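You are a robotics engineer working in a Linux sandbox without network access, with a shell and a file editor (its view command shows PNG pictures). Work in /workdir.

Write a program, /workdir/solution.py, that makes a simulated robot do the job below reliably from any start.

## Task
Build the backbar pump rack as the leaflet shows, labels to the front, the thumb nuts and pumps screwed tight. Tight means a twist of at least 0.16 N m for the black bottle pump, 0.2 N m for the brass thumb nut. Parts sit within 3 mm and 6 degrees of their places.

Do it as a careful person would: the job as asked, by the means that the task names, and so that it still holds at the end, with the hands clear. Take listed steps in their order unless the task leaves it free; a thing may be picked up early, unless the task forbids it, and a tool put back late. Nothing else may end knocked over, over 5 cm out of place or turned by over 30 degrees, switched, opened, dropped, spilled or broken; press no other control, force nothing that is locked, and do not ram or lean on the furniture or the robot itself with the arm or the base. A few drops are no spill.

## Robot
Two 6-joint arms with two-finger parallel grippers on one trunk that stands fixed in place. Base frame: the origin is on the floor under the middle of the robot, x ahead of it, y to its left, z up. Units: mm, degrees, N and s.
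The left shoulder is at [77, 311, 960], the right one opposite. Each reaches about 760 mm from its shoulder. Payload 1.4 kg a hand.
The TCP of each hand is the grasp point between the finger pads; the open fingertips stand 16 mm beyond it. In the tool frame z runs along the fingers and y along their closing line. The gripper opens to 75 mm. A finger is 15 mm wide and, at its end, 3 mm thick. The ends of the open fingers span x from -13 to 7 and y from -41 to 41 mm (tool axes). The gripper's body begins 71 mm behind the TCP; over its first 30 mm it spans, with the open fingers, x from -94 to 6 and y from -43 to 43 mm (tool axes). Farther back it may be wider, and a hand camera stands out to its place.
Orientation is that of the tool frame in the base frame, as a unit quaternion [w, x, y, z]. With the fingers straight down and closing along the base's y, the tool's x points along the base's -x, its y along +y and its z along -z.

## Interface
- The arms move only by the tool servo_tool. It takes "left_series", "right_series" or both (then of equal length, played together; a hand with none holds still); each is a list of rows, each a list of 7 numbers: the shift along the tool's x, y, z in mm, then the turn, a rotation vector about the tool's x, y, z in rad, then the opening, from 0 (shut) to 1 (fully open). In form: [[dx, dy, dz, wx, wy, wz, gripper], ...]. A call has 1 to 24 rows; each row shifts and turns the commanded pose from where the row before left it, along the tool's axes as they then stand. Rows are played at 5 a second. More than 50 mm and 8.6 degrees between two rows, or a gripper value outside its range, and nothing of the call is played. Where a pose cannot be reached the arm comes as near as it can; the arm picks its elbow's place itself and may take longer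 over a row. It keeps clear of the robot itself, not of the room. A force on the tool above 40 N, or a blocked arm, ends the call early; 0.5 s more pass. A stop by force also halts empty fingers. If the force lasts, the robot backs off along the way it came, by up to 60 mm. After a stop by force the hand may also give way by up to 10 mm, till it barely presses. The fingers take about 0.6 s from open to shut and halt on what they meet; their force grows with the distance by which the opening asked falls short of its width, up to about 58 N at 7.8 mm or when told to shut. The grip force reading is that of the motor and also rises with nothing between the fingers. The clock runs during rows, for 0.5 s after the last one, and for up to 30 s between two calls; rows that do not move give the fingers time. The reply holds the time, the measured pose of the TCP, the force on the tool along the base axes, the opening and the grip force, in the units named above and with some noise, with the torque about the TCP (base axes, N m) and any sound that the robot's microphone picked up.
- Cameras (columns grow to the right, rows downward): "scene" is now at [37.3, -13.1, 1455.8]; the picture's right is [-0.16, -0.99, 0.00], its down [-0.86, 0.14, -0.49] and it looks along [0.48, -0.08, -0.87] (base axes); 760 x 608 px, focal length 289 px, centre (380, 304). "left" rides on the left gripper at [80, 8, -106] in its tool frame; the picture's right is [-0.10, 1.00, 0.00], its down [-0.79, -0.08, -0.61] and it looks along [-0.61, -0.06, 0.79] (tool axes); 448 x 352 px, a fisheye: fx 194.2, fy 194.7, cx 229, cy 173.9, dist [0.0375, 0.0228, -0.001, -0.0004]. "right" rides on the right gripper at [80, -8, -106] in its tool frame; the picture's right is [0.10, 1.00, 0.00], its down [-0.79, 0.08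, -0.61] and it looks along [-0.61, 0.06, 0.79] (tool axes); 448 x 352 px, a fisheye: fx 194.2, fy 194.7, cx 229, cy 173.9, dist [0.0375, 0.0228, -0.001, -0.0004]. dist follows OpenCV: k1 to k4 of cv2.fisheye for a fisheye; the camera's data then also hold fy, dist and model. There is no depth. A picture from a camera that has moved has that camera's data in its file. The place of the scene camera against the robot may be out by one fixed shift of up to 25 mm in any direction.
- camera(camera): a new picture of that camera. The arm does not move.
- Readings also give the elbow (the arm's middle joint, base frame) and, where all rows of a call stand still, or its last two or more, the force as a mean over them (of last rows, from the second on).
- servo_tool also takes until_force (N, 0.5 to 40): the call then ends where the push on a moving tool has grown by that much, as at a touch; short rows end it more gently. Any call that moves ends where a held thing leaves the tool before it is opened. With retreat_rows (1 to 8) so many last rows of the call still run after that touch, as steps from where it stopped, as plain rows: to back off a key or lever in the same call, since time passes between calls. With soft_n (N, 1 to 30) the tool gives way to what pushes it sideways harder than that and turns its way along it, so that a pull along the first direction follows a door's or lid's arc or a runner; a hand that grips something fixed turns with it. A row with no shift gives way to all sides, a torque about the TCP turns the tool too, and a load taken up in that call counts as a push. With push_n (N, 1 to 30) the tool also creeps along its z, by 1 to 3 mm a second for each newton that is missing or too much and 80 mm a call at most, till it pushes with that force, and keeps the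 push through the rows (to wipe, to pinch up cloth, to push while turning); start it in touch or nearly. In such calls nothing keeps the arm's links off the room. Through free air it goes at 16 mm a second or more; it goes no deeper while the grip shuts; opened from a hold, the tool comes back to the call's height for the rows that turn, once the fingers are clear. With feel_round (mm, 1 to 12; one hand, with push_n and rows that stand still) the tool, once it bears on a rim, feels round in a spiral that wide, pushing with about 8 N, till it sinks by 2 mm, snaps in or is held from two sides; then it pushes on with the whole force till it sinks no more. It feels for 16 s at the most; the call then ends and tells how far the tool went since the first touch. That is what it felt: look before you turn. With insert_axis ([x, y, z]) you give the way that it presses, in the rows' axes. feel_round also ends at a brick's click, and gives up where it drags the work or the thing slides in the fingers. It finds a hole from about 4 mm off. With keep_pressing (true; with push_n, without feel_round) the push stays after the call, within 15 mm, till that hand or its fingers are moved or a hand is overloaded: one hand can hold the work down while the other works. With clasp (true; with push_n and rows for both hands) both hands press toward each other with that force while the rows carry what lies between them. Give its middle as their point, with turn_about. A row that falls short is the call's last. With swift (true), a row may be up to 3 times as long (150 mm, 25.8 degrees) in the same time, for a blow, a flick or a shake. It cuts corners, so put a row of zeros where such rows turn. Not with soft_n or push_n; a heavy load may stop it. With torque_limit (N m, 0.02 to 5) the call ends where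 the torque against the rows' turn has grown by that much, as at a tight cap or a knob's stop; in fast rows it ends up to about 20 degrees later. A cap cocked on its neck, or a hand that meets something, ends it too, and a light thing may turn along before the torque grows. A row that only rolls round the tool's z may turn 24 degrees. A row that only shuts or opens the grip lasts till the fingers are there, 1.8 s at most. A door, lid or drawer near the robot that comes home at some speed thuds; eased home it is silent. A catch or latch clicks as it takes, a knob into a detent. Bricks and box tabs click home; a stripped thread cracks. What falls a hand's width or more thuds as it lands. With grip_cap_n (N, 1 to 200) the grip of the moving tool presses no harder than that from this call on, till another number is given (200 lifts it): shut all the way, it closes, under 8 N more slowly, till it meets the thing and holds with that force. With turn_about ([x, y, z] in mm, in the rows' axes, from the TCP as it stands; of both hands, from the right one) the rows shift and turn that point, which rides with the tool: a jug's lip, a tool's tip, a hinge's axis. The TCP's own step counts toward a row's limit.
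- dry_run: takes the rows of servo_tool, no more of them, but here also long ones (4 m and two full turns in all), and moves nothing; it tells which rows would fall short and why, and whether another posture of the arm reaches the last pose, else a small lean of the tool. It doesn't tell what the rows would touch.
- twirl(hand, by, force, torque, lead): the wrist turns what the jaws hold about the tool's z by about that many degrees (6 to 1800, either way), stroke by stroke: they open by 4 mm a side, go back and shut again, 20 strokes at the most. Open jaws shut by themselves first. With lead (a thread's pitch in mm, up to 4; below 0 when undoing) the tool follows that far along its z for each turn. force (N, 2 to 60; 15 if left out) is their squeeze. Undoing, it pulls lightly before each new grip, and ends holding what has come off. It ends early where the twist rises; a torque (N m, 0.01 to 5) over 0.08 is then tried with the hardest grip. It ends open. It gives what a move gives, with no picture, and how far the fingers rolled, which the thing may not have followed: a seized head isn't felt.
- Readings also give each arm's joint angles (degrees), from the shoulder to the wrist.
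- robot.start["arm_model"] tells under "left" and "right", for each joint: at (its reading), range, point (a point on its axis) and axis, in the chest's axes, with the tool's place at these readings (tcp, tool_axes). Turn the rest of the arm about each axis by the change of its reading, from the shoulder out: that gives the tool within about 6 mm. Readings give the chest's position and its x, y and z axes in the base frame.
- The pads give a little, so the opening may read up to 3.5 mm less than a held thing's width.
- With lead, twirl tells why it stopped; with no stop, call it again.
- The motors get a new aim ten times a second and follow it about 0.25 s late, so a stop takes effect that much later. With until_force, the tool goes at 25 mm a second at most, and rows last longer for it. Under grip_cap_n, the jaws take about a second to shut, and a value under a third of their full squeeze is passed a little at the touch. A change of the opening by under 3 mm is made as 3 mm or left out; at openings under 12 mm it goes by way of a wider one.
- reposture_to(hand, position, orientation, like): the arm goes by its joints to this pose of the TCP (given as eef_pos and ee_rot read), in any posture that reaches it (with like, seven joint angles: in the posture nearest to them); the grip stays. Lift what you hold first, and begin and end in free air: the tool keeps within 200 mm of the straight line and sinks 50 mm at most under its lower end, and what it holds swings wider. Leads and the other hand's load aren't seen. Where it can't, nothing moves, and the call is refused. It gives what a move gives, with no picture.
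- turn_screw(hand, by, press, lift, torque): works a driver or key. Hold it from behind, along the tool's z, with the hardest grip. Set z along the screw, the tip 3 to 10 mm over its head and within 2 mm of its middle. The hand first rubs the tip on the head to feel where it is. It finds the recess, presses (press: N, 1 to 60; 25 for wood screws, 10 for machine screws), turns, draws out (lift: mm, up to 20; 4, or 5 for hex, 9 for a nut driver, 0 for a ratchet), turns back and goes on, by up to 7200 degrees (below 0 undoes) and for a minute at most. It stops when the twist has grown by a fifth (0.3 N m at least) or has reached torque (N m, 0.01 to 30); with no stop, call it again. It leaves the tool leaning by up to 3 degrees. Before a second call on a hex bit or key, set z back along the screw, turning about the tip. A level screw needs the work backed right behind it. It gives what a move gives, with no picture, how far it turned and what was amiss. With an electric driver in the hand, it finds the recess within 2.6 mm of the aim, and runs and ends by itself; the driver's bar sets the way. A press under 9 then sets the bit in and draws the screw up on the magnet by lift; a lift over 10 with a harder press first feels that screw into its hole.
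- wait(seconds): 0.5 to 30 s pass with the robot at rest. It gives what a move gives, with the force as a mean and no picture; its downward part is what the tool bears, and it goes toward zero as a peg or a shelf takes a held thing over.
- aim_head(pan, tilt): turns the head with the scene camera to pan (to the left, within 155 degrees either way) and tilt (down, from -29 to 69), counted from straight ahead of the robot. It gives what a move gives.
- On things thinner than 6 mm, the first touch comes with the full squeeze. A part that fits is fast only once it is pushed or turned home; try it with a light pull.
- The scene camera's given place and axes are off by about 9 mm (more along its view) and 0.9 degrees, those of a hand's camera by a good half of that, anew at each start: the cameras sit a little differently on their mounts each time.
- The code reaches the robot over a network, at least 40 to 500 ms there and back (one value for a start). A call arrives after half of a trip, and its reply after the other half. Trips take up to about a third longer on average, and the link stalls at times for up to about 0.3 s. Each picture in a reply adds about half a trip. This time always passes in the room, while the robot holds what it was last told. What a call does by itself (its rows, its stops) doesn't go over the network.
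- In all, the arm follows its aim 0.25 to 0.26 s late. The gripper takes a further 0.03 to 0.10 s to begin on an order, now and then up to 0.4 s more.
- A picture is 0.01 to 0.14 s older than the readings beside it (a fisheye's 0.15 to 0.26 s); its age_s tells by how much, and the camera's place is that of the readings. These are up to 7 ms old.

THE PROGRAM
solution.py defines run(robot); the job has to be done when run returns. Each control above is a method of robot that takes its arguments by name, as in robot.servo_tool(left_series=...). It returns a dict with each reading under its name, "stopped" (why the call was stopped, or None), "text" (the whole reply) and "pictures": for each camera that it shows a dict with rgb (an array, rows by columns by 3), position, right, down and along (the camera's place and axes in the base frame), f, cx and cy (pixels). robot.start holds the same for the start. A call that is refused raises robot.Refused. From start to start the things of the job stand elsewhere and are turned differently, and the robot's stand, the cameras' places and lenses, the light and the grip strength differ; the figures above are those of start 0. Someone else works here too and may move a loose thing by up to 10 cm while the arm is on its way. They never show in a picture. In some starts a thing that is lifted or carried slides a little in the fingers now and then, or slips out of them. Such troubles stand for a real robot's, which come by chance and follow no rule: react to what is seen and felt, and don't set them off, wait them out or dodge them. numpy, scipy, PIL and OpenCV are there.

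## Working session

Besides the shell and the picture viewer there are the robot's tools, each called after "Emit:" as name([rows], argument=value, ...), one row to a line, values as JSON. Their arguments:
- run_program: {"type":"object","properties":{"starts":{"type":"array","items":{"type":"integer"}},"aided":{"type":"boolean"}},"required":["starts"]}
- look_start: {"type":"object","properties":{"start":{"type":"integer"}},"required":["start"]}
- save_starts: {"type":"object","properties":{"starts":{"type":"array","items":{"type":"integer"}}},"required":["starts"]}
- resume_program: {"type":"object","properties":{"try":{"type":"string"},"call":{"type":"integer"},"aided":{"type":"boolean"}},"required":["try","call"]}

Start 0 reads:
time_s: 0.0
left_eef_pos: [264.8, 456.4, 1001.2]
left_ee_rot: [-0.002, -0.002, 1.0, 0.005]
left_ft_force: [-0.5, -0.2, -0.2]
left_wrist_torque: [0.01, -0.03, 0.0]
left_opening: 75.0
left_finger_force: 0.0
left_joint angles: [-31.9, 4.7, 0.0, 94.9, 80.2, 90.6, -31.5]
left_elbow: [94.9, 322.1, 1223.2]
right_eef_pos: [246.1, -116.1, 1032.6]
right_ee_rot: [0.001, -0.001, 1.0, 0.008]
right_ft_force: [-0.2, -0.2, 0.0]
right_wrist_torque: [0.01, 0.03, -0.03]
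right_opening: 75.0
right_finger_force: 0.0
right_joint angles: [38.2, 5.3, 0.0, 87.0, 87.0, 89.3, 38.1]
right_elbow: [94.9, -272.1, 1222.9]
chest position: [0.2, 0.1, 960.1]
chest axes: [[1.0, 0.0, 0.0], [0.0, 1.0, 0.0], [0.0, 0.0, 1.0]]
head pan, tilt: [-9.0, 60.7]
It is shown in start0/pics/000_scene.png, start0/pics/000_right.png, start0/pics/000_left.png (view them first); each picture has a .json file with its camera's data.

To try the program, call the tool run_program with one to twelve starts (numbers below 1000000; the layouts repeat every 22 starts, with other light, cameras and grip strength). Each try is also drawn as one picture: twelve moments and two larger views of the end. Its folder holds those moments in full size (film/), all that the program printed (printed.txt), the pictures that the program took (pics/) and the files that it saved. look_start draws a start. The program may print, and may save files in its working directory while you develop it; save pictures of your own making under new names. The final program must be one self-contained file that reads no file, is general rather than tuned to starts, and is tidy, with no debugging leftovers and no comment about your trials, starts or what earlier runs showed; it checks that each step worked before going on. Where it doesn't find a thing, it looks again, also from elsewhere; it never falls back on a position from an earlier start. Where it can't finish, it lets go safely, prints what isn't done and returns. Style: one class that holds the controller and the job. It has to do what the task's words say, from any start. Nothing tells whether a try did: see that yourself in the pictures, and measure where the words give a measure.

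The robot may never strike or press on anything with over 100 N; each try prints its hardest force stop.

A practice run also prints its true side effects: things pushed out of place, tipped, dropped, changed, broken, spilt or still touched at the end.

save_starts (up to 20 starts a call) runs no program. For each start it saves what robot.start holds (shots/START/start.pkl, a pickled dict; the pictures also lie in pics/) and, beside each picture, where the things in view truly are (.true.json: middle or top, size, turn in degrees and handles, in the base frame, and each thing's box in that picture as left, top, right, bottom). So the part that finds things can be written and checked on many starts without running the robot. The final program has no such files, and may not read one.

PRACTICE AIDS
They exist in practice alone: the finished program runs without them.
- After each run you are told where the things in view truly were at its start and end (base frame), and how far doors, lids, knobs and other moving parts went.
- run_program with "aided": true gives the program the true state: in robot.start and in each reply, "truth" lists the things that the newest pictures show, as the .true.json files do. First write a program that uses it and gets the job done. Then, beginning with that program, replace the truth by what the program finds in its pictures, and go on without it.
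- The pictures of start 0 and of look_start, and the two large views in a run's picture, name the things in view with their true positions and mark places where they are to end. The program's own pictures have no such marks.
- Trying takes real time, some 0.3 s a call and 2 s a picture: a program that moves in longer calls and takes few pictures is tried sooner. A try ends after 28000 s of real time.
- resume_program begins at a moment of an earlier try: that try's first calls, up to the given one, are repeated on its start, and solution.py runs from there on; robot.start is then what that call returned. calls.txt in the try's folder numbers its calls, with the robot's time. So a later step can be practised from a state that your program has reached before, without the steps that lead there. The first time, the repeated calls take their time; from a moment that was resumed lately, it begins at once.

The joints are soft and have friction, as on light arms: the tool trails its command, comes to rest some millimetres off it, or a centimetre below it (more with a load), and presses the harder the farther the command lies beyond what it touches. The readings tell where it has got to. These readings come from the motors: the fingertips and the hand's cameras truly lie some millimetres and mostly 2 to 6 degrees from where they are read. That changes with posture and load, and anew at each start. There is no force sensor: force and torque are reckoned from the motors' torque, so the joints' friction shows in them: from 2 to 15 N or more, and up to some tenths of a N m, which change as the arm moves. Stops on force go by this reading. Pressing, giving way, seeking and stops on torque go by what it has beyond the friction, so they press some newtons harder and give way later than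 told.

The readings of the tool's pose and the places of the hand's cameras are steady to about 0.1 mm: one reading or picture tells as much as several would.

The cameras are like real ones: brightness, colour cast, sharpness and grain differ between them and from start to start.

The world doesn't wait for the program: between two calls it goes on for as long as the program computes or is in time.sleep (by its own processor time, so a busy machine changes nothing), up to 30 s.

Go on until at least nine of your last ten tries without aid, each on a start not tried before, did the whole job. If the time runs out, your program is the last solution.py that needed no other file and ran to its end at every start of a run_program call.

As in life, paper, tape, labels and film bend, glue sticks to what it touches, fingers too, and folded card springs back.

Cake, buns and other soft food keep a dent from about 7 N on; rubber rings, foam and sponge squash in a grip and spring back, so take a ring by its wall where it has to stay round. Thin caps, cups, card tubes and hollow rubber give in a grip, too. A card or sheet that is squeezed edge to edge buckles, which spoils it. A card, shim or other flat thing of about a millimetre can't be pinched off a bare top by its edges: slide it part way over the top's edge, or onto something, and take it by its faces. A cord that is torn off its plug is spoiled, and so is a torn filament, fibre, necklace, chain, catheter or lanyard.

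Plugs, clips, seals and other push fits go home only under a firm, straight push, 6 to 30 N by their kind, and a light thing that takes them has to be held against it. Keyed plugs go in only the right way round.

```bash
cd /workdir; ls -laR . | head -50; nproc; free -g; python3 -c "import cv2, numpy, scipy; print(cv2.__version__, numpy.__version__, scipy.__version__)"; python3 --version
```

```text
.:
total 16
drwxr-xr-x  4 agent agent 4096 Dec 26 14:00 .
drwxr-xr-x 22 root  root  4096 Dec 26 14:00 ..
drwxr-xr-x  2 agent agent 4096 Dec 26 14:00 pics
drwxr-xr-x  3 agent agent 4096 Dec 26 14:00 start0

./pics:
total 8
drwxr-xr-x 2 agent agent 4096 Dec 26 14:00 .
drwxr-xr-x 4 agent agent 4096 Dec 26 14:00 ..

./start0:
total 12
drwxr-xr-x 3 agent agent 4096 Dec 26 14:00 .
drwxr-xr-x 4 agent agent 4096 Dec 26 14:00 ..
drwxr-xr-x 2 agent agent 4096 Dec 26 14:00 pics

./start0/pics:
total 1268
drwxr-xr-x 2 agent agent   4096 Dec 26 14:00 .
drwxr-xr-x 3 agent agent   4096 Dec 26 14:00 ..
-rw-r--r-- 1 agent agent    270 Jan  1  1970 000_left.json
-rw-r--r-- 1 agent agent 259716 Jan  1  1970 000_left.png
-rw-r--r-- 1 agent agent    270 Jan  1  1970 000_right.json
-rw-r--r-- 1 agent agent 253229 Jan  1  1970 000_right.png
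-rw-r--r-- 1 agent agent    195 Jan  1  1970 000_scene.json
-rw-r--r-- 1 agent agent 761647 Jan  1  1970 000_scene.png
2
               total        used        free      shared  buff/cache   available
Mem:               3           0           3           0           0           3
Swap:              0           0           0
4.12.0 2.3.5 1.16.1
Python 3.13.15
```

View /workdir/start0/pics/000_scene.png

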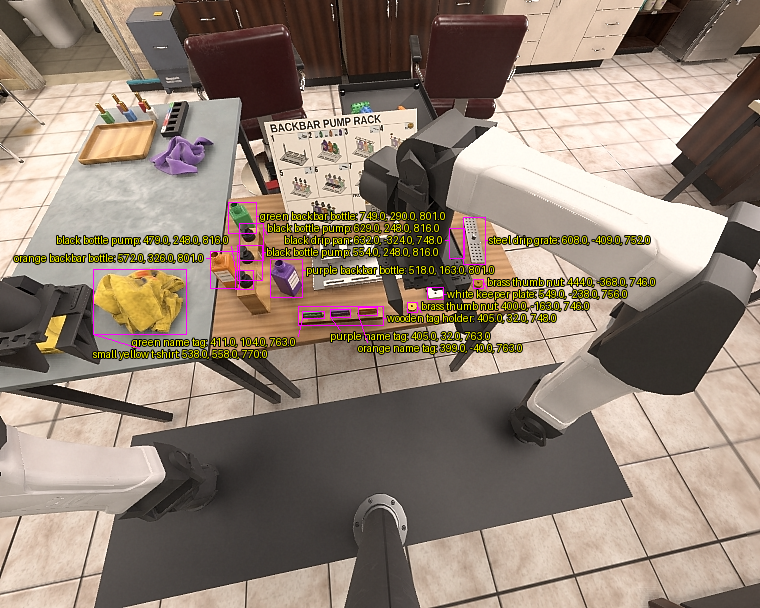

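View /workdir/start0/pics/000_right.png

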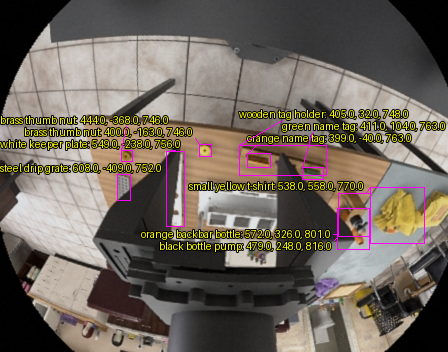

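View /workdir/start0/pics/000_left.png

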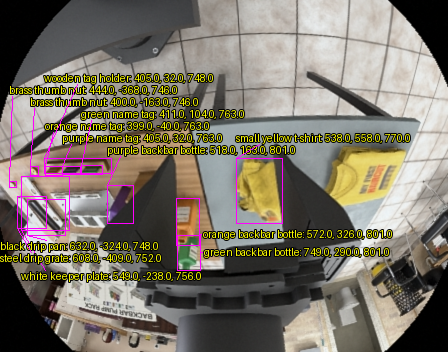

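Emit:
save_starts(starts=[0,1,2,3,4,5,6,7,8,9,10,11,12,13,14,15,16,17,18,19])

```text
shots/0: start.pkl, pics/000_scene.true.json, pics/000_right.true.json, pics/000_left.true.json
shots/1: start.pkl, pics/000_scene.true.json, pics/000_right.true.json, pics/000_left.true.json
shots/2: start.pkl, pics/000_scene.true.json, pics/000_right.true.json, pics/000_left.true.json
shots/3: start.pkl, pics/000_scene.true.json, pics/000_right.true.json, pics/000_left.true.json
shots/4: start.pkl, pics/000_scene.true.json, pics/000_right.true.json, pics/000_left.true.json
shots/5: start.pkl, pics/000_scene.true.json, pics/000_right.true.json, pics/000_left.true.json
shots/6: start.pkl, pics/000_scene.true.json, pics/000_right.true.json, pics/000_left.true.json
shots/7: start.pkl, pics/000_scene.true.json, pics/000_right.true.json, pics/000_left.true.json
shots/8: start.pkl, pics/000_scene.true.json, pics/000_right.true.json, pics/000_left.true.json
shots/9: start.pkl, pics/000_scene.true.json, pics/000_right.true.json, pics/000_left.true.json
shots/10: start.pkl, pics/000_scene.true.json, pics/000_right.true.json, pics/000_left.true.json
shots/11: start.pkl, pics/000_scene.true.json, pics/000_right.true.json, pics/000_left.true.json
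shots/12: start.pkl, pics/000_scene.true.json, pics/000_right.true.json, pics/000_left.true.json
shots/13: start.pkl, pics/000_scene.true.json, pics/000_right.true.json, pics/000_left.true.json
shots/14: start.pkl, pics/000_scene.true.json, pics/000_right.true.json, pics/000_left.true.json
shots/15: start.pkl, pics/000_scene.true.json, pics/000_right.true.json, pics/000_left.true.json
shots/16: start.pkl, pics/000_scene.true.json, pics/000_right.true.json, pics/000_left.true.json
shots/17: start.pkl, pics/000_scene.true.json, pics/000_right.true.json, pics/000_left.true.json
shots/18: start.pkl, pics/000_scene.true.json, pics/000_right.true.json, pics/000_left.true.json
shots/19: start.pkl, pics/000_scene.true.json, pics/000_right.true.json, pics/000_left.true.json
```

```bash
cd /workdir; cat start0/pics/*.json; ls -R shots | head -40
```

```text
{"position": [186.5, 461.8, 1107.2], "right": [0.0915, 0.9958, 0.009], "down": [0.7889, -0.078, 0.6096], "along": [0.6077, -0.0487, -0.7926], "f": 194.2, "cx": 229.0, "cy": 173.9, "fy": 194.7, "dist": [0.0375, 0.0228, -0.001, -0.0004], "model": "fisheye", "age_s": 0.22}{"position": [166.0, -125.5, 1138.0], "right": [-0.1003, 0.9948, 0.015], "down": [0.785, 0.0699, 0.6155], "along": [0.6113, 0.0735, -0.788], "f": 194.2, "cx": 229.0, "cy": 173.9, "fy": 194.7, "dist": [0.0375, 0.0228, -0.001, -0.0004], "model": "fisheye", "age_s": 0.212}{"position": [37.3, -13.1, 1455.8], "right": [-0.1562, -0.9877, 0.0], "down": [-0.8613, 0.1362, -0.4895], "along": [0.4835, -0.0765, -0.872], "f": 289.1, "cx": 380.0, "cy": 304.0, "age_s": 0.019}shots:
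0
1
10
11
12
13
14
15
16
17
18
19
2
3
4
5
6
7
8
9

shots/0:
pics
start.pkl

shots/0/pics:
000_left.json
000_left.png
000_left.true.json
000_right.json
000_right.png
000_right.true.json
000_scene.json
000_scene.png
000_scene.true.json

shots/1:
pics
start.pkl
```

```bash
cd /workdir; cat shots/0/pics/000_scene.true.json; echo; python3 -c "
import pickle
d=pickle.load(open('shots/0/start.pkl','rb'))
for k,v in d.items():
    if k=='pictures':
        for c,p in v.items(): print(c,{a:(b.shape if hasattr(b,'shape') else b) for a,b in p.items()})
    else: print(k,':',v)
"
```

```text
{"time_s": 0.0, "things": [{"name": "purple backbar bottle", "centre": [518.0, 163.0, 801.0], "size": [48.0, 48.0, 123.0], "yaw": 148.0, "tilt": 0, "foot_top_z": [740.0, 863.0], "box": [270, 259, 302, 297]}, {"name": "purple name tag", "centre": [405.0, 32.0, 763.0], "size": [50.0, 5.0, 36.0], "yaw": -95.0, "tilt": 0, "foot_top_z": [745.0, 781.0], "box": [330, 309, 350, 317]}, {"name": "orange backbar bottle", "centre": [572.0, 326.0, 801.0], "size": [48.0, 48.0, 123.0], "yaw": -89.0, "tilt": 0, "foot_top_z": [740.0, 863.0], "box": [210, 251, 239, 288]}, {"name": "orange name tag", "centre": [399.0, -40.0, 763.0], "size": [50.0, 5.0, 36.0], "yaw": -95.0, "tilt": 0, "foot_top_z": [745.0, 781.0], "box": [358, 307, 377, 315]}, {"name": "green backbar bottle", "centre": [749.0, 290.0, 801.0], "size": [48.0, 48.0, 123.0], "yaw": 25.0, "tilt": 0, "foot_top_z": [740.0, 863.0], "box": [228, 202, 256, 233]}, {"name": "green name tag", "centre": [411.0, 104.0, 763.0], "size": [50.0, 5.0, 36.0], "yaw": -95.0, "tilt": 0, "foot_top_z": [745.0, 781.0], "box": [302, 311, 324, 318]}, {"name": "white keeper plate", "centre": [549.0, -238.0, 756.0], "size": [270.0, 40.0, 5.0], "yaw": -1.0, "tilt": 0, "foot_top_z":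 [754.0, 759.0], "box": [427, 287, 443, 299]}, {"name": "black drip pan", "centre": [632.0, -324.0, 748.0], "size": [200.0, 49.0, 16.0], "yaw": 3.0, "tilt": 0, "foot_top_z": [740.0, 756.0], "box": [449, 228, 464, 258]}, {"name": "steel drip grate", "centre": [608.0, -409.0, 752.0], "size": [188.0, 40.0, 25.0], "yaw": -10.0, "tilt": 0, "foot_top_z": [740.0, 765.0], "box": [463, 217, 485, 264]}, {"name": "black bottle pump", "centre": [479.0, 248.0, 816.0], "size": [32.0, 44.0, 139.0], "yaw": -90.0, "tilt": 0, "foot_top_z": [747.0, 886.0], "box": [235, 270, 253, 289]}, {"name": "black bottle pump", "centre": [554.0, 248.0, 816.0], "size": [32.0, 44.0, 139.0], "yaw": -90.0, "tilt": 0, "foot_top_z": [747.0, 886.0], "box": [237, 245, 262, 280]}, {"name": "black bottle pump", "centre": [629.0, 248.0, 816.0], "size": [32.0, 44.0, 139.0], "yaw": -90.0, "tilt": 0, "foot_top_z": [747.0, 886.0], "box": [239, 223, 263, 260]}, {"name": "brass thumb nut", "centre": [400.0, -163.0, 746.0], "size": [26.0, 25.0, 13.0], "yaw": -78.0, "tilt": 0, "foot_top_z": [740.0, 753.0], "box": [407, 302, 417, 312]}, {"name": "brass thumb nut", "centre": [444.0, -368.0, 746.0], "size": [26.0, 25.0, 13.0], "yaw": -118.0, "tilt": 0, "foot_top_z": [740.0, 753.0], "box": [473, 279, 483, 288]}, {"name": "wooden tag holder", "centre": [405.0, 32.0, 748.0], "size": [224.0, 32.0, 16.0], "yaw": -95.0, "tilt": 0, "foot_top_z": [740.0, 756.0], "box": [298, 306, 383, 325]}, {"name": "small yellow t-shirt", "centre": [538.0, 558.0, 770.0], "corners": [[520.0, 649.0, 772.0], [434.0, 488.0, 742.0], [597.0, 473.0, 746.0], [620.0, 645.0, 747.0]], "top_z": 841.0, "own_corners": [[522.0, 593.0, 748.0], [520.0, 566.0, 741.0], [452.0, 501.0, 741.0], [638.0, 587.0, 741.0]], "lies_open": 0.21, "neck": [563.0, 516.0, 741.0],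 "box": [93, 269, 186, 334]}]}
stopped : None
text : time_s: 0.0
left_eef_pos: [264.8, 456.4, 1001.2]
left_ee_rot: [-0.002, -0.002, 1.0, 0.005]
left_ft_force: [-0.5, -0.2, -0.2]
left_wrist_torque: [0.01, -0.03, 0.0]
left_opening: 75.0
left_finger_force: 0.0
left_joint angles: [-31.9, 4.7, 0.0, 94.9, 80.2, 90.6, -31.5]
left_elbow: [94.9, 322.1, 1223.2]
right_eef_pos: [246.1, -116.1, 1032.6]
right_ee_rot: [0.001, -0.001, 1.0, 0.008]
right_ft_force: [-0.2, -0.2, 0.0]
right_wrist_torque: [0.01, 0.03, -0.03]
right_opening: 75.0
right_finger_force: 0.0
right_joint angles: [38.2, 5.3, 0.0, 87.0, 87.0, 89.3, 38.1]
right_elbow: [94.9, -272.1, 1222.9]
chest position: [0.2, 0.1, 960.1]
chest axes: [[1.0, 0.0, 0.0], [0.0, 1.0, 0.0], [0.0, 0.0, 1.0]]
head pan, tilt: [-9.0, 60.7]
time_s : 0.0
left_eef_pos : [264.8, 456.4, 1001.2]
left_ee_rot : [-0.002, -0.002, 1.0, 0.005]
left_ft_force : [-0.5, -0.2, -0.2]
left_wrist_torque : [0.01, -0.03, 0.0]
left_opening : 75.0
left_finger_force : 0.0
left_joint angles : [-31.9, 4.7, 0.0, 94.9, 80.2, 90.6, -31.5]
left_elbow : [94.9, 322.1, 1223.2]
right_eef_pos : [246.1, -116.1, 1032.6]
right_ee_rot : [0.001, -0.001, 1.0, 0.008]
right_ft_force : [-0.2, -0.2, 0.0]
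right_wrist_torque : [0.01, 0.03, -0.03]
right_opening : 75.0
right_finger_force : 0.0
right_joint angles : [38.2, 5.3, 0.0, 87.0, 87.0, 89.3, 38.1]
right_elbow : [94.9, -272.1, 1222.9]
chest position : [0.2, 0.1, 960.1]
chest axes : [[1.0, 0.0, 0.0], [0.0, 1.0, 0.0], [0.0, 0.0, 1.0]]
head pan, tilt : [-9.0, 60.7]
scene {'position': (3,), 'right': (3,), 'down': (3,), 'along': (3,), 'f': 289.1, 'cx': 380.0, 'cy': 304.0, 'age_s': 0.019, 'rgb': (608, 760, 3)}
right {'position': (3,), 'right': (3,), 'down': (3,), 'along': (3,), 'f': 194.2, 'cx': 229.0, 'cy': 173.9, 'fy': 194.7, 'dist': (4,), 'model': 'fisheye', 'age_s': 0.212, 'rgb': (352, 448, 3)}
left {'position': (3,), 'right': (3,), 'down': (3,), 'along': (3,), 'f': 194.2, 'cx': 229.0, 'cy': 173.9, 'fy': 194.7, 'dist': (4,), 'model': 'fisheye', 'age_s': 0.22, 'rgb': (352, 448, 3)}
arm_model : {'left': {'at': [-31.86, 4.73, 0.0, 94.88, 80.24, 90.61, -31.51], 'range': [[-148.0, 173.0], [-88.0, 118.0], [0.0, 0.0], [2.0, 175.0], [-88.0, 88.0], [2.0, 178.0], [-118.0, 118.0]], 'point': [[60.0, 300.0, -40.9], [77.0, 310.5, 0.0], [77.0, 310.5, 0.0], [95.5, 322.0, 263.1], [309.2, 454.8, 281.4], [342.9, 475.8, 207.5], [309.2, 455.3, 172.1]], 'axis': [[0.0, 0.0, -1.0], [-0.5278, 0.8494, 0.0], [0.0, 0.0, 0.0], [-0.5278, 0.8494, 0.0], [-0.5278, 0.8494, 0.0], [0.8494, 0.5278, 0.0026], [0.0033, -0.0104, 0.9999]], 'slides': [False, False, False, False, False, False, False], 'tcp': [264.8, 456.4, 41.2], 'tool_axes': [[-1.0, -0.0061, 0.0033], [-0.006, 0.9999, 0.0104], [-0.0033, 0.0104, -0.9999]]}, 'right': {'at': [38.22, 5.31, 0.0, 87.0, 87.01, 89.34, 38.07], 'range': [[-148.0, 173.0], [-88.0, 118.0], [0.0, 0.0], [2.0, 175.0], [-88.0, 88.0], [2.0, 178.0], [-118.0, 118.0]], 'point': [[60.0, -300.0, -40.9], [75.7, -287.6, 0.0], [75.7, -287.6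, 0.0], [94.9, -272.5, 262.9], [289.1, -119.5, 312.9], [320.9, -94.6, 239.4], [289.9, -118.4, 203.6]], 'axis': [[0.0, 0.0, 1.0], [-0.6187, 0.7857, 0.0], [0.0, 0.0, 0.0], [-0.6187, 0.7857, 0.0], [-0.6187, 0.7857, 0.0], [-0.7856, -0.6186, -0.0118], [0.0021, 0.0164, -0.9999]], 'slides': [False, False, False, False, False, False, False], 'tcp': [246.2, -116.4, 72.5], 'tool_axes': [[-1.0, -0.0026, -0.0022], [-0.0026, 0.9999, 0.0164], [0.0021, 0.0164, -0.9999]]}}
```

Emit:
look_start(start=1)

```text
time_s: 0.0
left_eef_pos: [276.7, 443.0, 999.4]
left_ee_rot: [-0.002, -0.001, 1.0, 0.005]
left_ft_force: [0.0, -0.5, 0.1]
left_wrist_torque: [0.0, -0.01, 0.01]
left_opening: 75.0
left_finger_force: 0.1
left_joint angles: [-28.4, 5.6, 0.0, 94.3, 80.0, 90.6, -28.3]
left_elbow: [100.0, 322.0, 1223.1]
right_eef_pos: [293.2, -163.2, 1003.2]
right_ee_rot: [0.006, -0.002, 1.0, -0.001]
right_ft_force: [0.3, -0.8, 0.4]
right_wrist_torque: [0.02, 0.0, 0.0]
right_opening: 75.0
right_finger_force: 0.1
right_joint angles: [26.5, 7.7, 0.0, 91.0, 80.7, 90.4, 26.3]
right_elbow: [108.9, -275.0, 1221.9]
chest position: [0.0, 0.1, 960.1]
chest axes: [[1.0, 0.0, 0.0], [0.0, 1.0, 0.0], [0.0, 0.0, 1.0]]
head pan, tilt: [-1.8, 58.8]
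pictures: runs/002_start1/pics/000_scene.png, runs/002_start1/pics/000_right.png, runs/002_start1/pics/000_left.png
```

View /workdir/runs/002_start1/pics/000_scene.png

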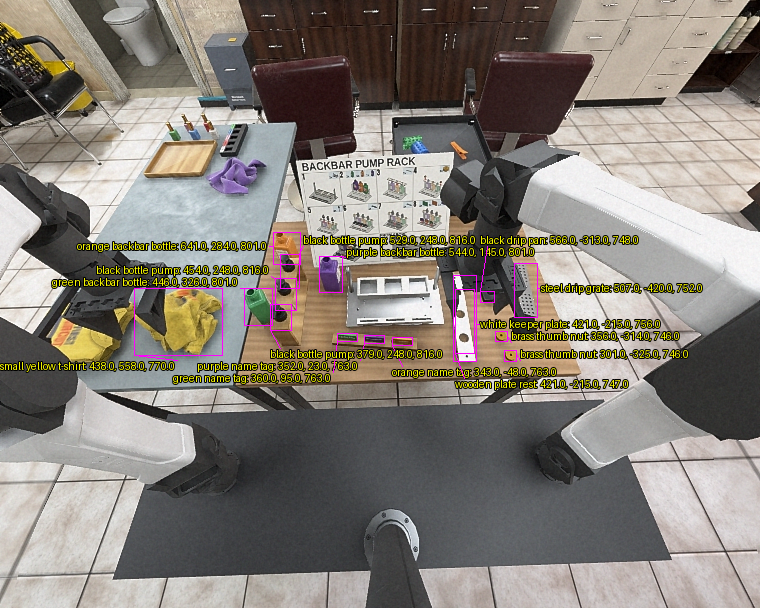

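```bash
cd /workdir; mkdir -p tools v; cat > tools/crop.py <<'E'
import sys
from PIL import Image
# crop.py in out x0 y0 x1 y1 scale
a=sys.argv
im=Image.open(a[1]).crop(tuple(map(int,a[3:7])))
s=float(a[7]); im.resize((int(im.width*s),int(im.height*s)),Image.LANCZOS).save(a[2])
E
python3 tools/crop.py shots/0/pics/000_scene.png v/a.png 190 90 520 360 4
python3 - <<'E'
import json
for s in range(20):
    t=json.load(open(f'/workdir/shots/{s}/pics/000_scene.true.json'))['things']
    print('---',s)
    for x in t:
        if 'size' in x: print('  ',x['name'],x['centre'],x['size'],x['yaw'],x['tilt']) if s<3 else None
    print([x['name'] for x in t if not any(k in x['name'] for k in ['bottle','tag','nut','keeper','drip'])])
E
```

```text
--- 0
   purple backbar bottle [518.0, 163.0, 801.0] [48.0, 48.0, 123.0] 148.0 0
   purple name tag [405.0, 32.0, 763.0] [50.0, 5.0, 36.0] -95.0 0
   orange backbar bottle [572.0, 326.0, 801.0] [48.0, 48.0, 123.0] -89.0 0
   orange name tag [399.0, -40.0, 763.0] [50.0, 5.0, 36.0] -95.0 0
   green backbar bottle [749.0, 290.0, 801.0] [48.0, 48.0, 123.0] 25.0 0
   green name tag [411.0, 104.0, 763.0] [50.0, 5.0, 36.0] -95.0 0
   white keeper plate [549.0, -238.0, 756.0] [270.0, 40.0, 5.0] -1.0 0
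   black drip pan [632.0, -324.0, 748.0] [200.0, 49.0, 16.0] 3.0 0
   steel drip grate [608.0, -409.0, 752.0] [188.0, 40.0, 25.0] -10.0 0
   black bottle pump [479.0, 248.0, 816.0] [32.0, 44.0, 139.0] -90.0 0
   black bottle pump [554.0, 248.0, 816.0] [32.0, 44.0, 139.0] -90.0 0
   black bottle pump [629.0, 248.0, 816.0] [32.0, 44.0, 139.0] -90.0 0
   brass thumb nut [400.0, -163.0, 746.0] [26.0, 25.0, 13.0] -78.0 0
   brass thumb nut [444.0, -368.0, 746.0] [26.0, 25.0, 13.0] -118.0 0
   wooden tag holder [405.0, 32.0, 748.0] [224.0, 32.0, 16.0] -95.0 0
['small yellow t-shirt']
--- 1
   purple backbar bottle [544.0, 145.0, 801.0] [48.0, 48.0, 123.0] -5.0 0
   purple name tag [352.0, 23.0, 763.0] [50.0, 5.0, 36.0] -97.0 0
   orange backbar bottle [641.0, 284.0, 801.0] [48.0, 48.0, 123.0] -100.0 0
   orange name tag [343.0, -48.0, 763.0] [50.0, 5.0, 36.0] -97.0 0
   green backbar bottle [446.0, 326.0, 801.0] [48.0, 48.0, 123.0] -152.0 0
   green name tag [360.0, 95.0, 763.0] [50.0, 5.0, 36.0] -97.0 0
   white keeper plate [421.0, -215.0, 756.0] [270.0, 40.0, 5.0] -2.0 0
   black drip pan [566.0, -313.0, 748.0] [200.0, 49.0, 16.0] 2.0 0
   steel drip grate [507.0, -420.0, 752.0] [188.0, 40.0, 25.0] -7.0 0
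   black bottle pump [379.0, 248.0, 816.0] [32.0, 44.0, 139.0] -90.0 0
   black bottle pump [454.0, 248.0, 816.0] [32.0, 44.0, 139.0] -90.0 0
   black bottle pump [529.0, 248.0, 816.0] [32.0, 44.0, 139.0] -90.0 0
   brass thumb nut [301.0, -325.0, 746.0] [26.0, 25.0, 13.0] -99.0 0
   brass thumb nut [356.0, -314.0, 746.0] [26.0, 25.0, 13.0] -72.0 0
   wooden plate rest [421.0, -215.0, 747.0] [44.0, 212.0, 14.0] -92.0 0
['wooden plate rest', 'small yellow t-shirt']
--- 2
   purple backbar bottle [727.0, 324.0, 801.0] [48.0, 48.0, 123.0] -167.0 0
   purple name tag [386.0, 82.0, 763.0] [50.0, 5.0, 36.0] -85.0 0
   orange backbar bottle [469.0, 212.0, 801.0] [48.0, 48.0, 123.0] 139.0 0
   orange name tag [393.0, 10.0, 763.0] [50.0, 5.0, 36.0] -85.0 0
   green backbar bottle [586.0, 205.0, 801.0] [48.0, 48.0, 123.0] 84.0 0
   green name tag [380.0, 154.0, 763.0] [50.0, 5.0, 36.0] -85.0 0
   white keeper plate [503.0, -169.0, 756.0] [270.0, 40.0, 5.0] -1.0 0
   black drip pan [533.0, -271.0, 748.0] [200.0, 49.0, 16.0] -165.0 0
   steel drip grate [554.0, -381.0, 752.0] [188.0, 40.0, 25.0] 171.0 0
   black bottle pump [429.0, 298.0, 816.0] [32.0, 44.0, 139.0] -90.0 0
   black bottle pump [504.0, 298.0, 816.0] [32.0, 44.0, 139.0] -90.0 0
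   black bottle pump [579.0, 298.0, 816.0] [32.0, 44.0, 139.0] -90.0 0
   brass thumb nut [341.0, -253.0, 746.0] [26.0, 25.0, 13.0] -73.0 0
   brass thumb nut [356.0, -375.0, 746.0] [26.0, 25.0, 13.0] -72.0 0
   wooden tag holder [386.0, 82.0, 748.0] [224.0, 32.0, 16.0] -85.0 0
   wooden plate rest [503.0, -169.0, 747.0] [44.0, 212.0, 14.0] -91.0 0
['wooden plate rest']
--- 3
['wooden plate rest']
--- 4
['wooden plate rest']
--- 5
['small yellow t-shirt']
--- 6
['wooden plate rest']
--- 7
['small yellow t-shirt']
--- 8
['small yellow t-shirt']
--- 9
['small yellow t-shirt']
--- 10
['small yellow t-shirt', 'wooden plate rest']
--- 11
['wooden plate rest']
--- 12
['small yellow t-shirt', 'wooden plate rest']
--- 13
['steel pump rack']
--- 14
['wooden plate rest']
--- 15
['wooden plate rest']
--- 16
['wooden plate rest']
--- 17
['small yellow t-shirt']
--- 18
['wooden plate rest']
--- 19
['small yellow t-shirt']
```

View /workdir/v/a.png

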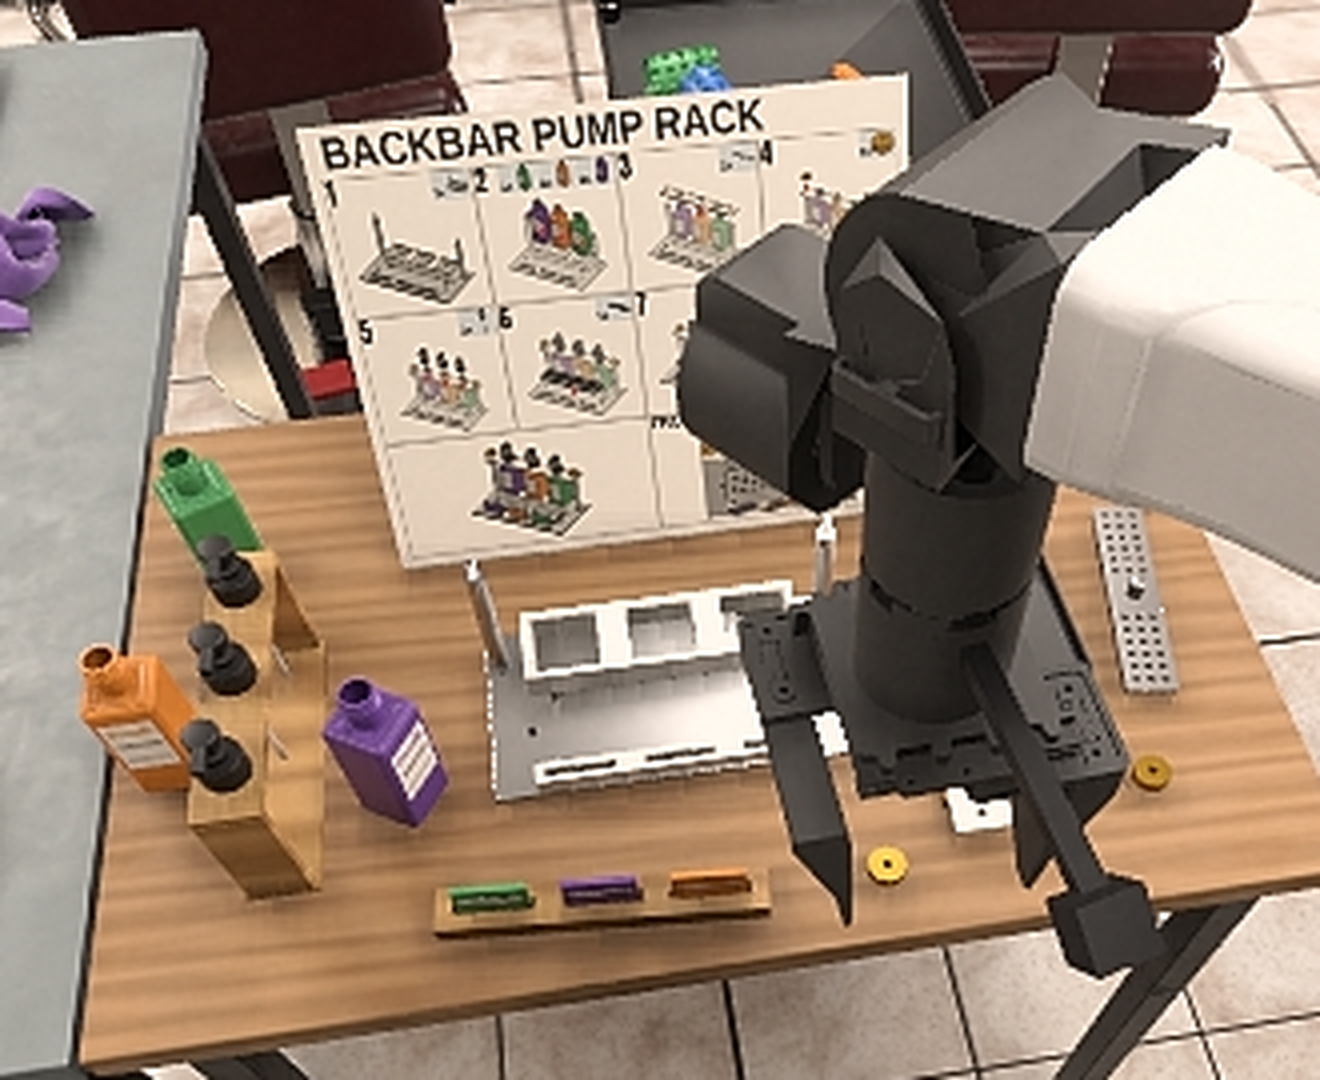

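```bash
cd /workdir; python3 - <<'E'
from PIL import Image, ImageDraw
for k in range(2):
    W=Image.new('RGB',(3*640,2*500))
    for i in range(6):
        s=k*6+i
        im=Image.open(f'shots/{s}/pics/000_scene.png').crop((210,110,560,383)).resize((640,500),Image.LANCZOS)
        ImageDraw.Draw(im).text((5,5),str(s),fill='red')
        W.paste(im,((i%3)*640,(i//3)*500))
    W.save(f'v/m{k}.png')
E
cat shots/13/pics/000_scene.true.json
```

```text
{"time_s": 0.0, "things": [{"name": "purple backbar bottle", "centre": [581.0, 200.0, 801.0], "size": [48.0, 48.0, 123.0], "yaw": -176.0, "tilt": 0, "foot_top_z": [740.0, 863.0]}, {"name": "purple name tag", "centre": [378.0, 48.0, 763.0], "size": [50.0, 5.0, 36.0], "yaw": -81.0, "tilt": 0, "foot_top_z": [745.0, 781.0], "box": [341, 326, 365, 338]}, {"name": "orange backbar bottle", "centre": [753.0, 249.0, 801.0], "size": [48.0, 48.0, 123.0], "yaw": -90.0, "tilt": 0, "foot_top_z": [740.0, 863.0]}, {"name": "orange name tag", "centre": [389.0, -23.0, 763.0], "size": [50.0, 5.0, 36.0], "yaw": -81.0, "tilt": 0, "foot_top_z": [745.0, 781.0], "box": [374, 320, 397, 331]}, {"name": "green backbar bottle", "centre": [356.0, 267.0, 801.0], "size": [48.0, 48.0, 123.0], "yaw": 14.0, "tilt": 0, "foot_top_z": [740.0, 863.0], "box": [226, 321, 266, 364]}, {"name": "green name tag", "centre": [366.0, 119.0, 763.0], "size": [50.0, 5.0, 36.0], "yaw": -81.0, "tilt": 0, "foot_top_z": [745.0, 781.0], "box": [308, 333, 333, 345]}, {"name": "white keeper plate", "centre": [511.0, -185.0, 756.0], "size": [270.0, 40.0, 5.0], "yaw": 2.0, "tilt": 0, "foot_top_z": [754.0, 759.0], "box": [448, 310, 470, 329]}, {"name": "black drip pan", "centre": [549.0, -311.0, 748.0], "size": [200.0, 49.0, 16.0], "yaw": -170.0, "tilt": 0, "foot_top_z": [740.0, 756.0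], "box": [471, 232, 523, 301]}, {"name": "steel drip grate", "centre": [559.0, -389.0, 752.0], "size": [188.0, 40.0, 25.0], "yaw": -180.0, "tilt": 0, "foot_top_z": [740.0, 765.0], "box": [507, 232, 544, 293]}, {"name": "black bottle pump", "centre": [429.0, 298.0, 816.0], "size": [32.0, 44.0, 139.0], "yaw": -90.0, "tilt": 0, "foot_top_z": [747.0, 886.0], "box": [214, 282, 245, 319]}, {"name": "black bottle pump", "centre": [504.0, 298.0, 816.0], "size": [32.0, 44.0, 139.0], "yaw": -90.0, "tilt": 0, "foot_top_z": [747.0, 886.0], "box": [221, 252, 237, 275]}, {"name": "black bottle pump", "centre": [579.0, 298.0, 816.0], "size": [32.0, 44.0, 139.0], "yaw": -90.0, "tilt": 0, "foot_top_z": [747.0, 886.0], "box": [226, 226, 242, 248]}, {"name": "brass thumb nut", "centre": [345.0, -233.0, 746.0], "size": [26.0, 25.0, 13.0], "yaw": 2.0, "tilt": 0, "foot_top_z": [740.0, 753.0], "box": [476, 335, 489, 347]}, {"name": "brass thumb nut", "centre": [399.0, -274.0, 746.0], "size": [26.0, 25.0, 13.0], "yaw": -88.0, "tilt": 0, "foot_top_z": [740.0, 753.0], "box": [489, 312, 502, 324]}, {"name": "wooden tag holder", "centre": [378.0, 48.0, 748.0], "size": [224.0, 32.0, 16.0], "yaw": -81.0, "tilt": 0, "foot_top_z": [740.0, 756.0], "box": [302, 319, 404, 354]}, {"name": "steel pump rack", "centre": [524.0, 15.0, 801.0], "size": [270.0, 150.0, 122.0], "yaw": -90.0, "tilt": 0, "foot_top_z": [740.0, 862.0], "box": [309, 232, 422, 312]}]}
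```

View /workdir/v/m0.png

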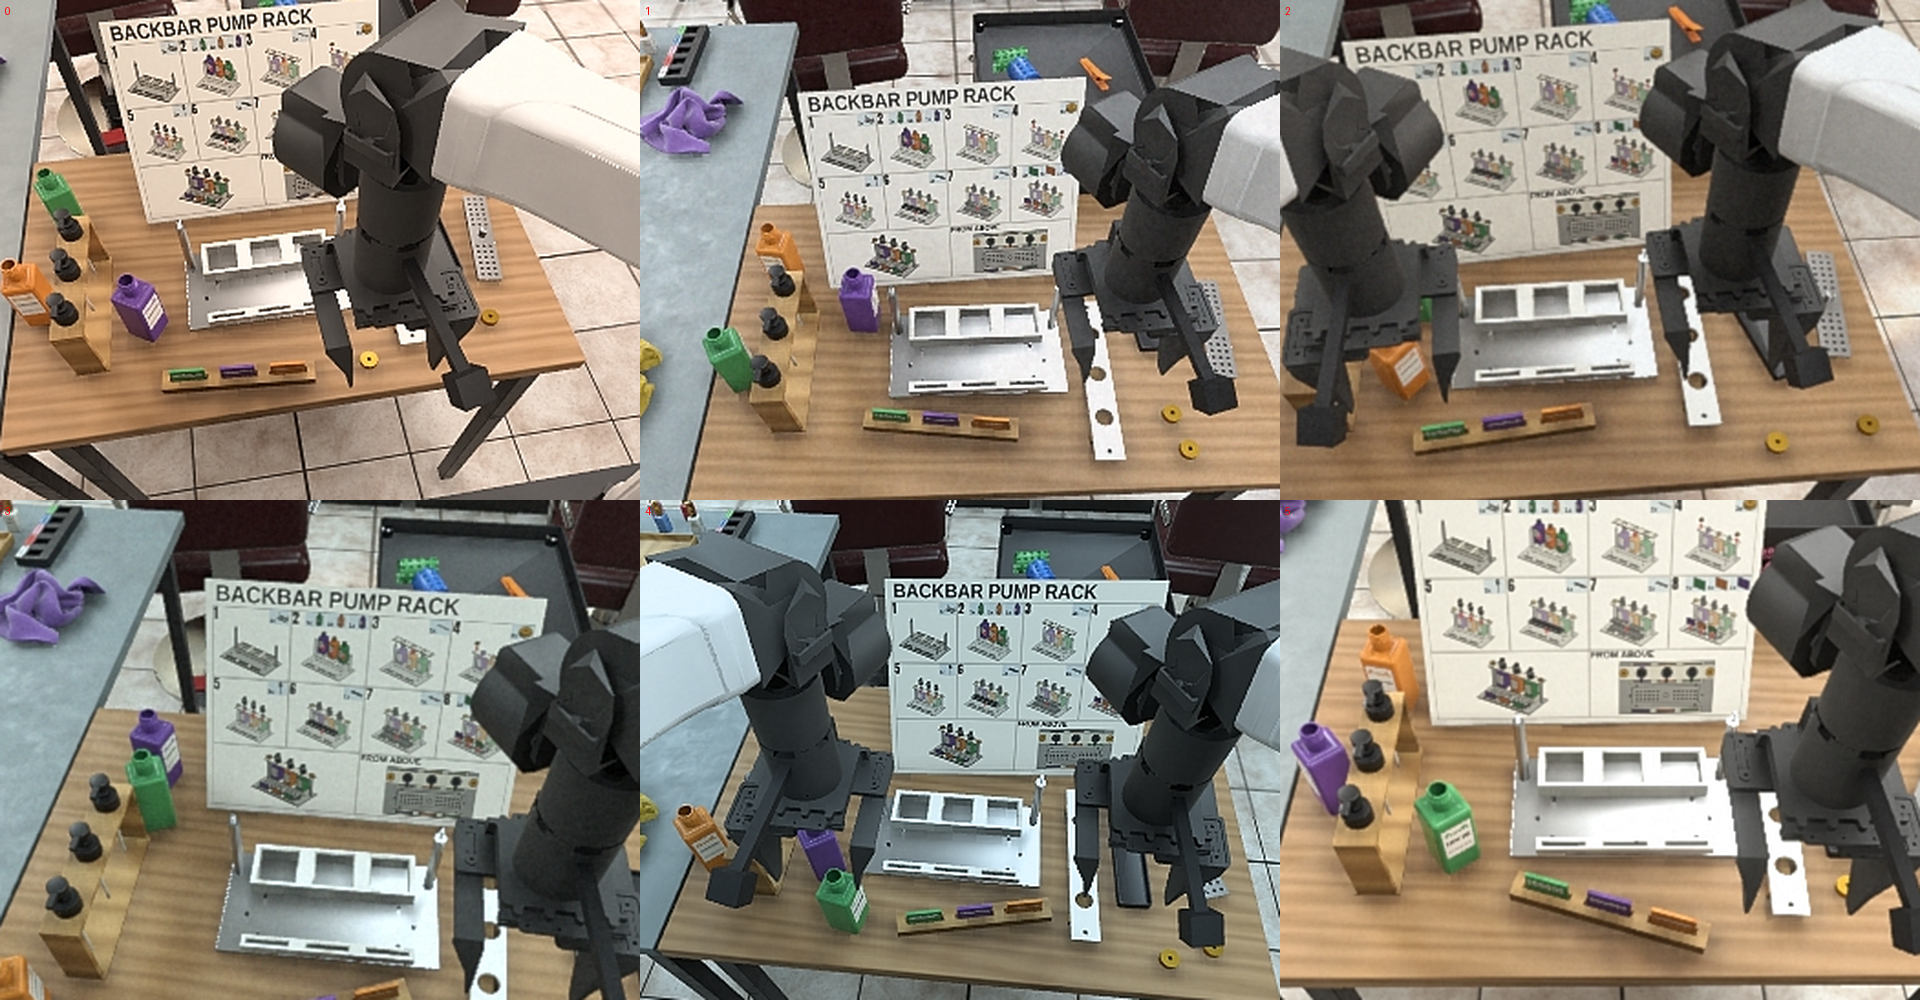

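View /workdir/v/m1.png

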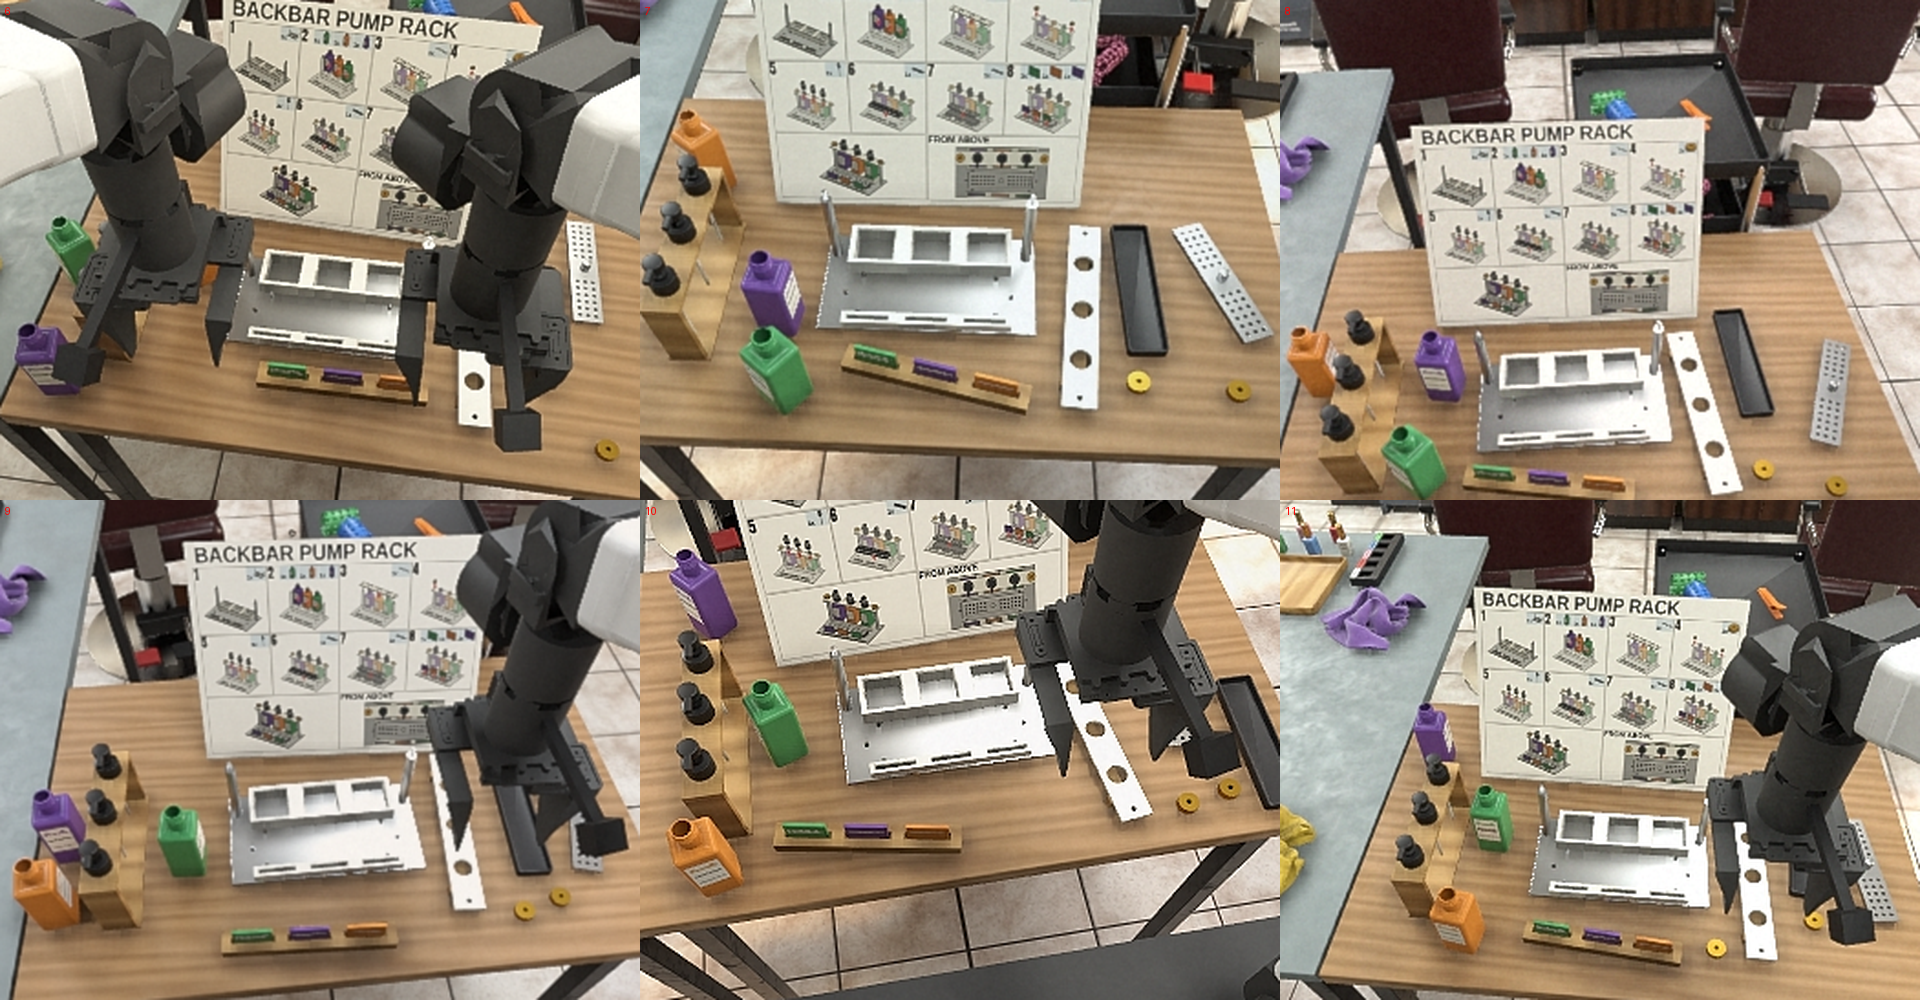

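Emit:
save_starts(starts=[20,21,22,23])

```text
shots/20: start.pkl, pics/000_scene.true.json, pics/000_right.true.json, pics/000_left.true.json
shots/21: start.pkl, pics/000_scene.true.json, pics/000_right.true.json, pics/000_left.true.json
shots/22: start.pkl, pics/000_scene.true.json, pics/000_right.true.json, pics/000_left.true.json
shots/23: start.pkl, pics/000_scene.true.json, pics/000_right.true.json, pics/000_left.true.json
```

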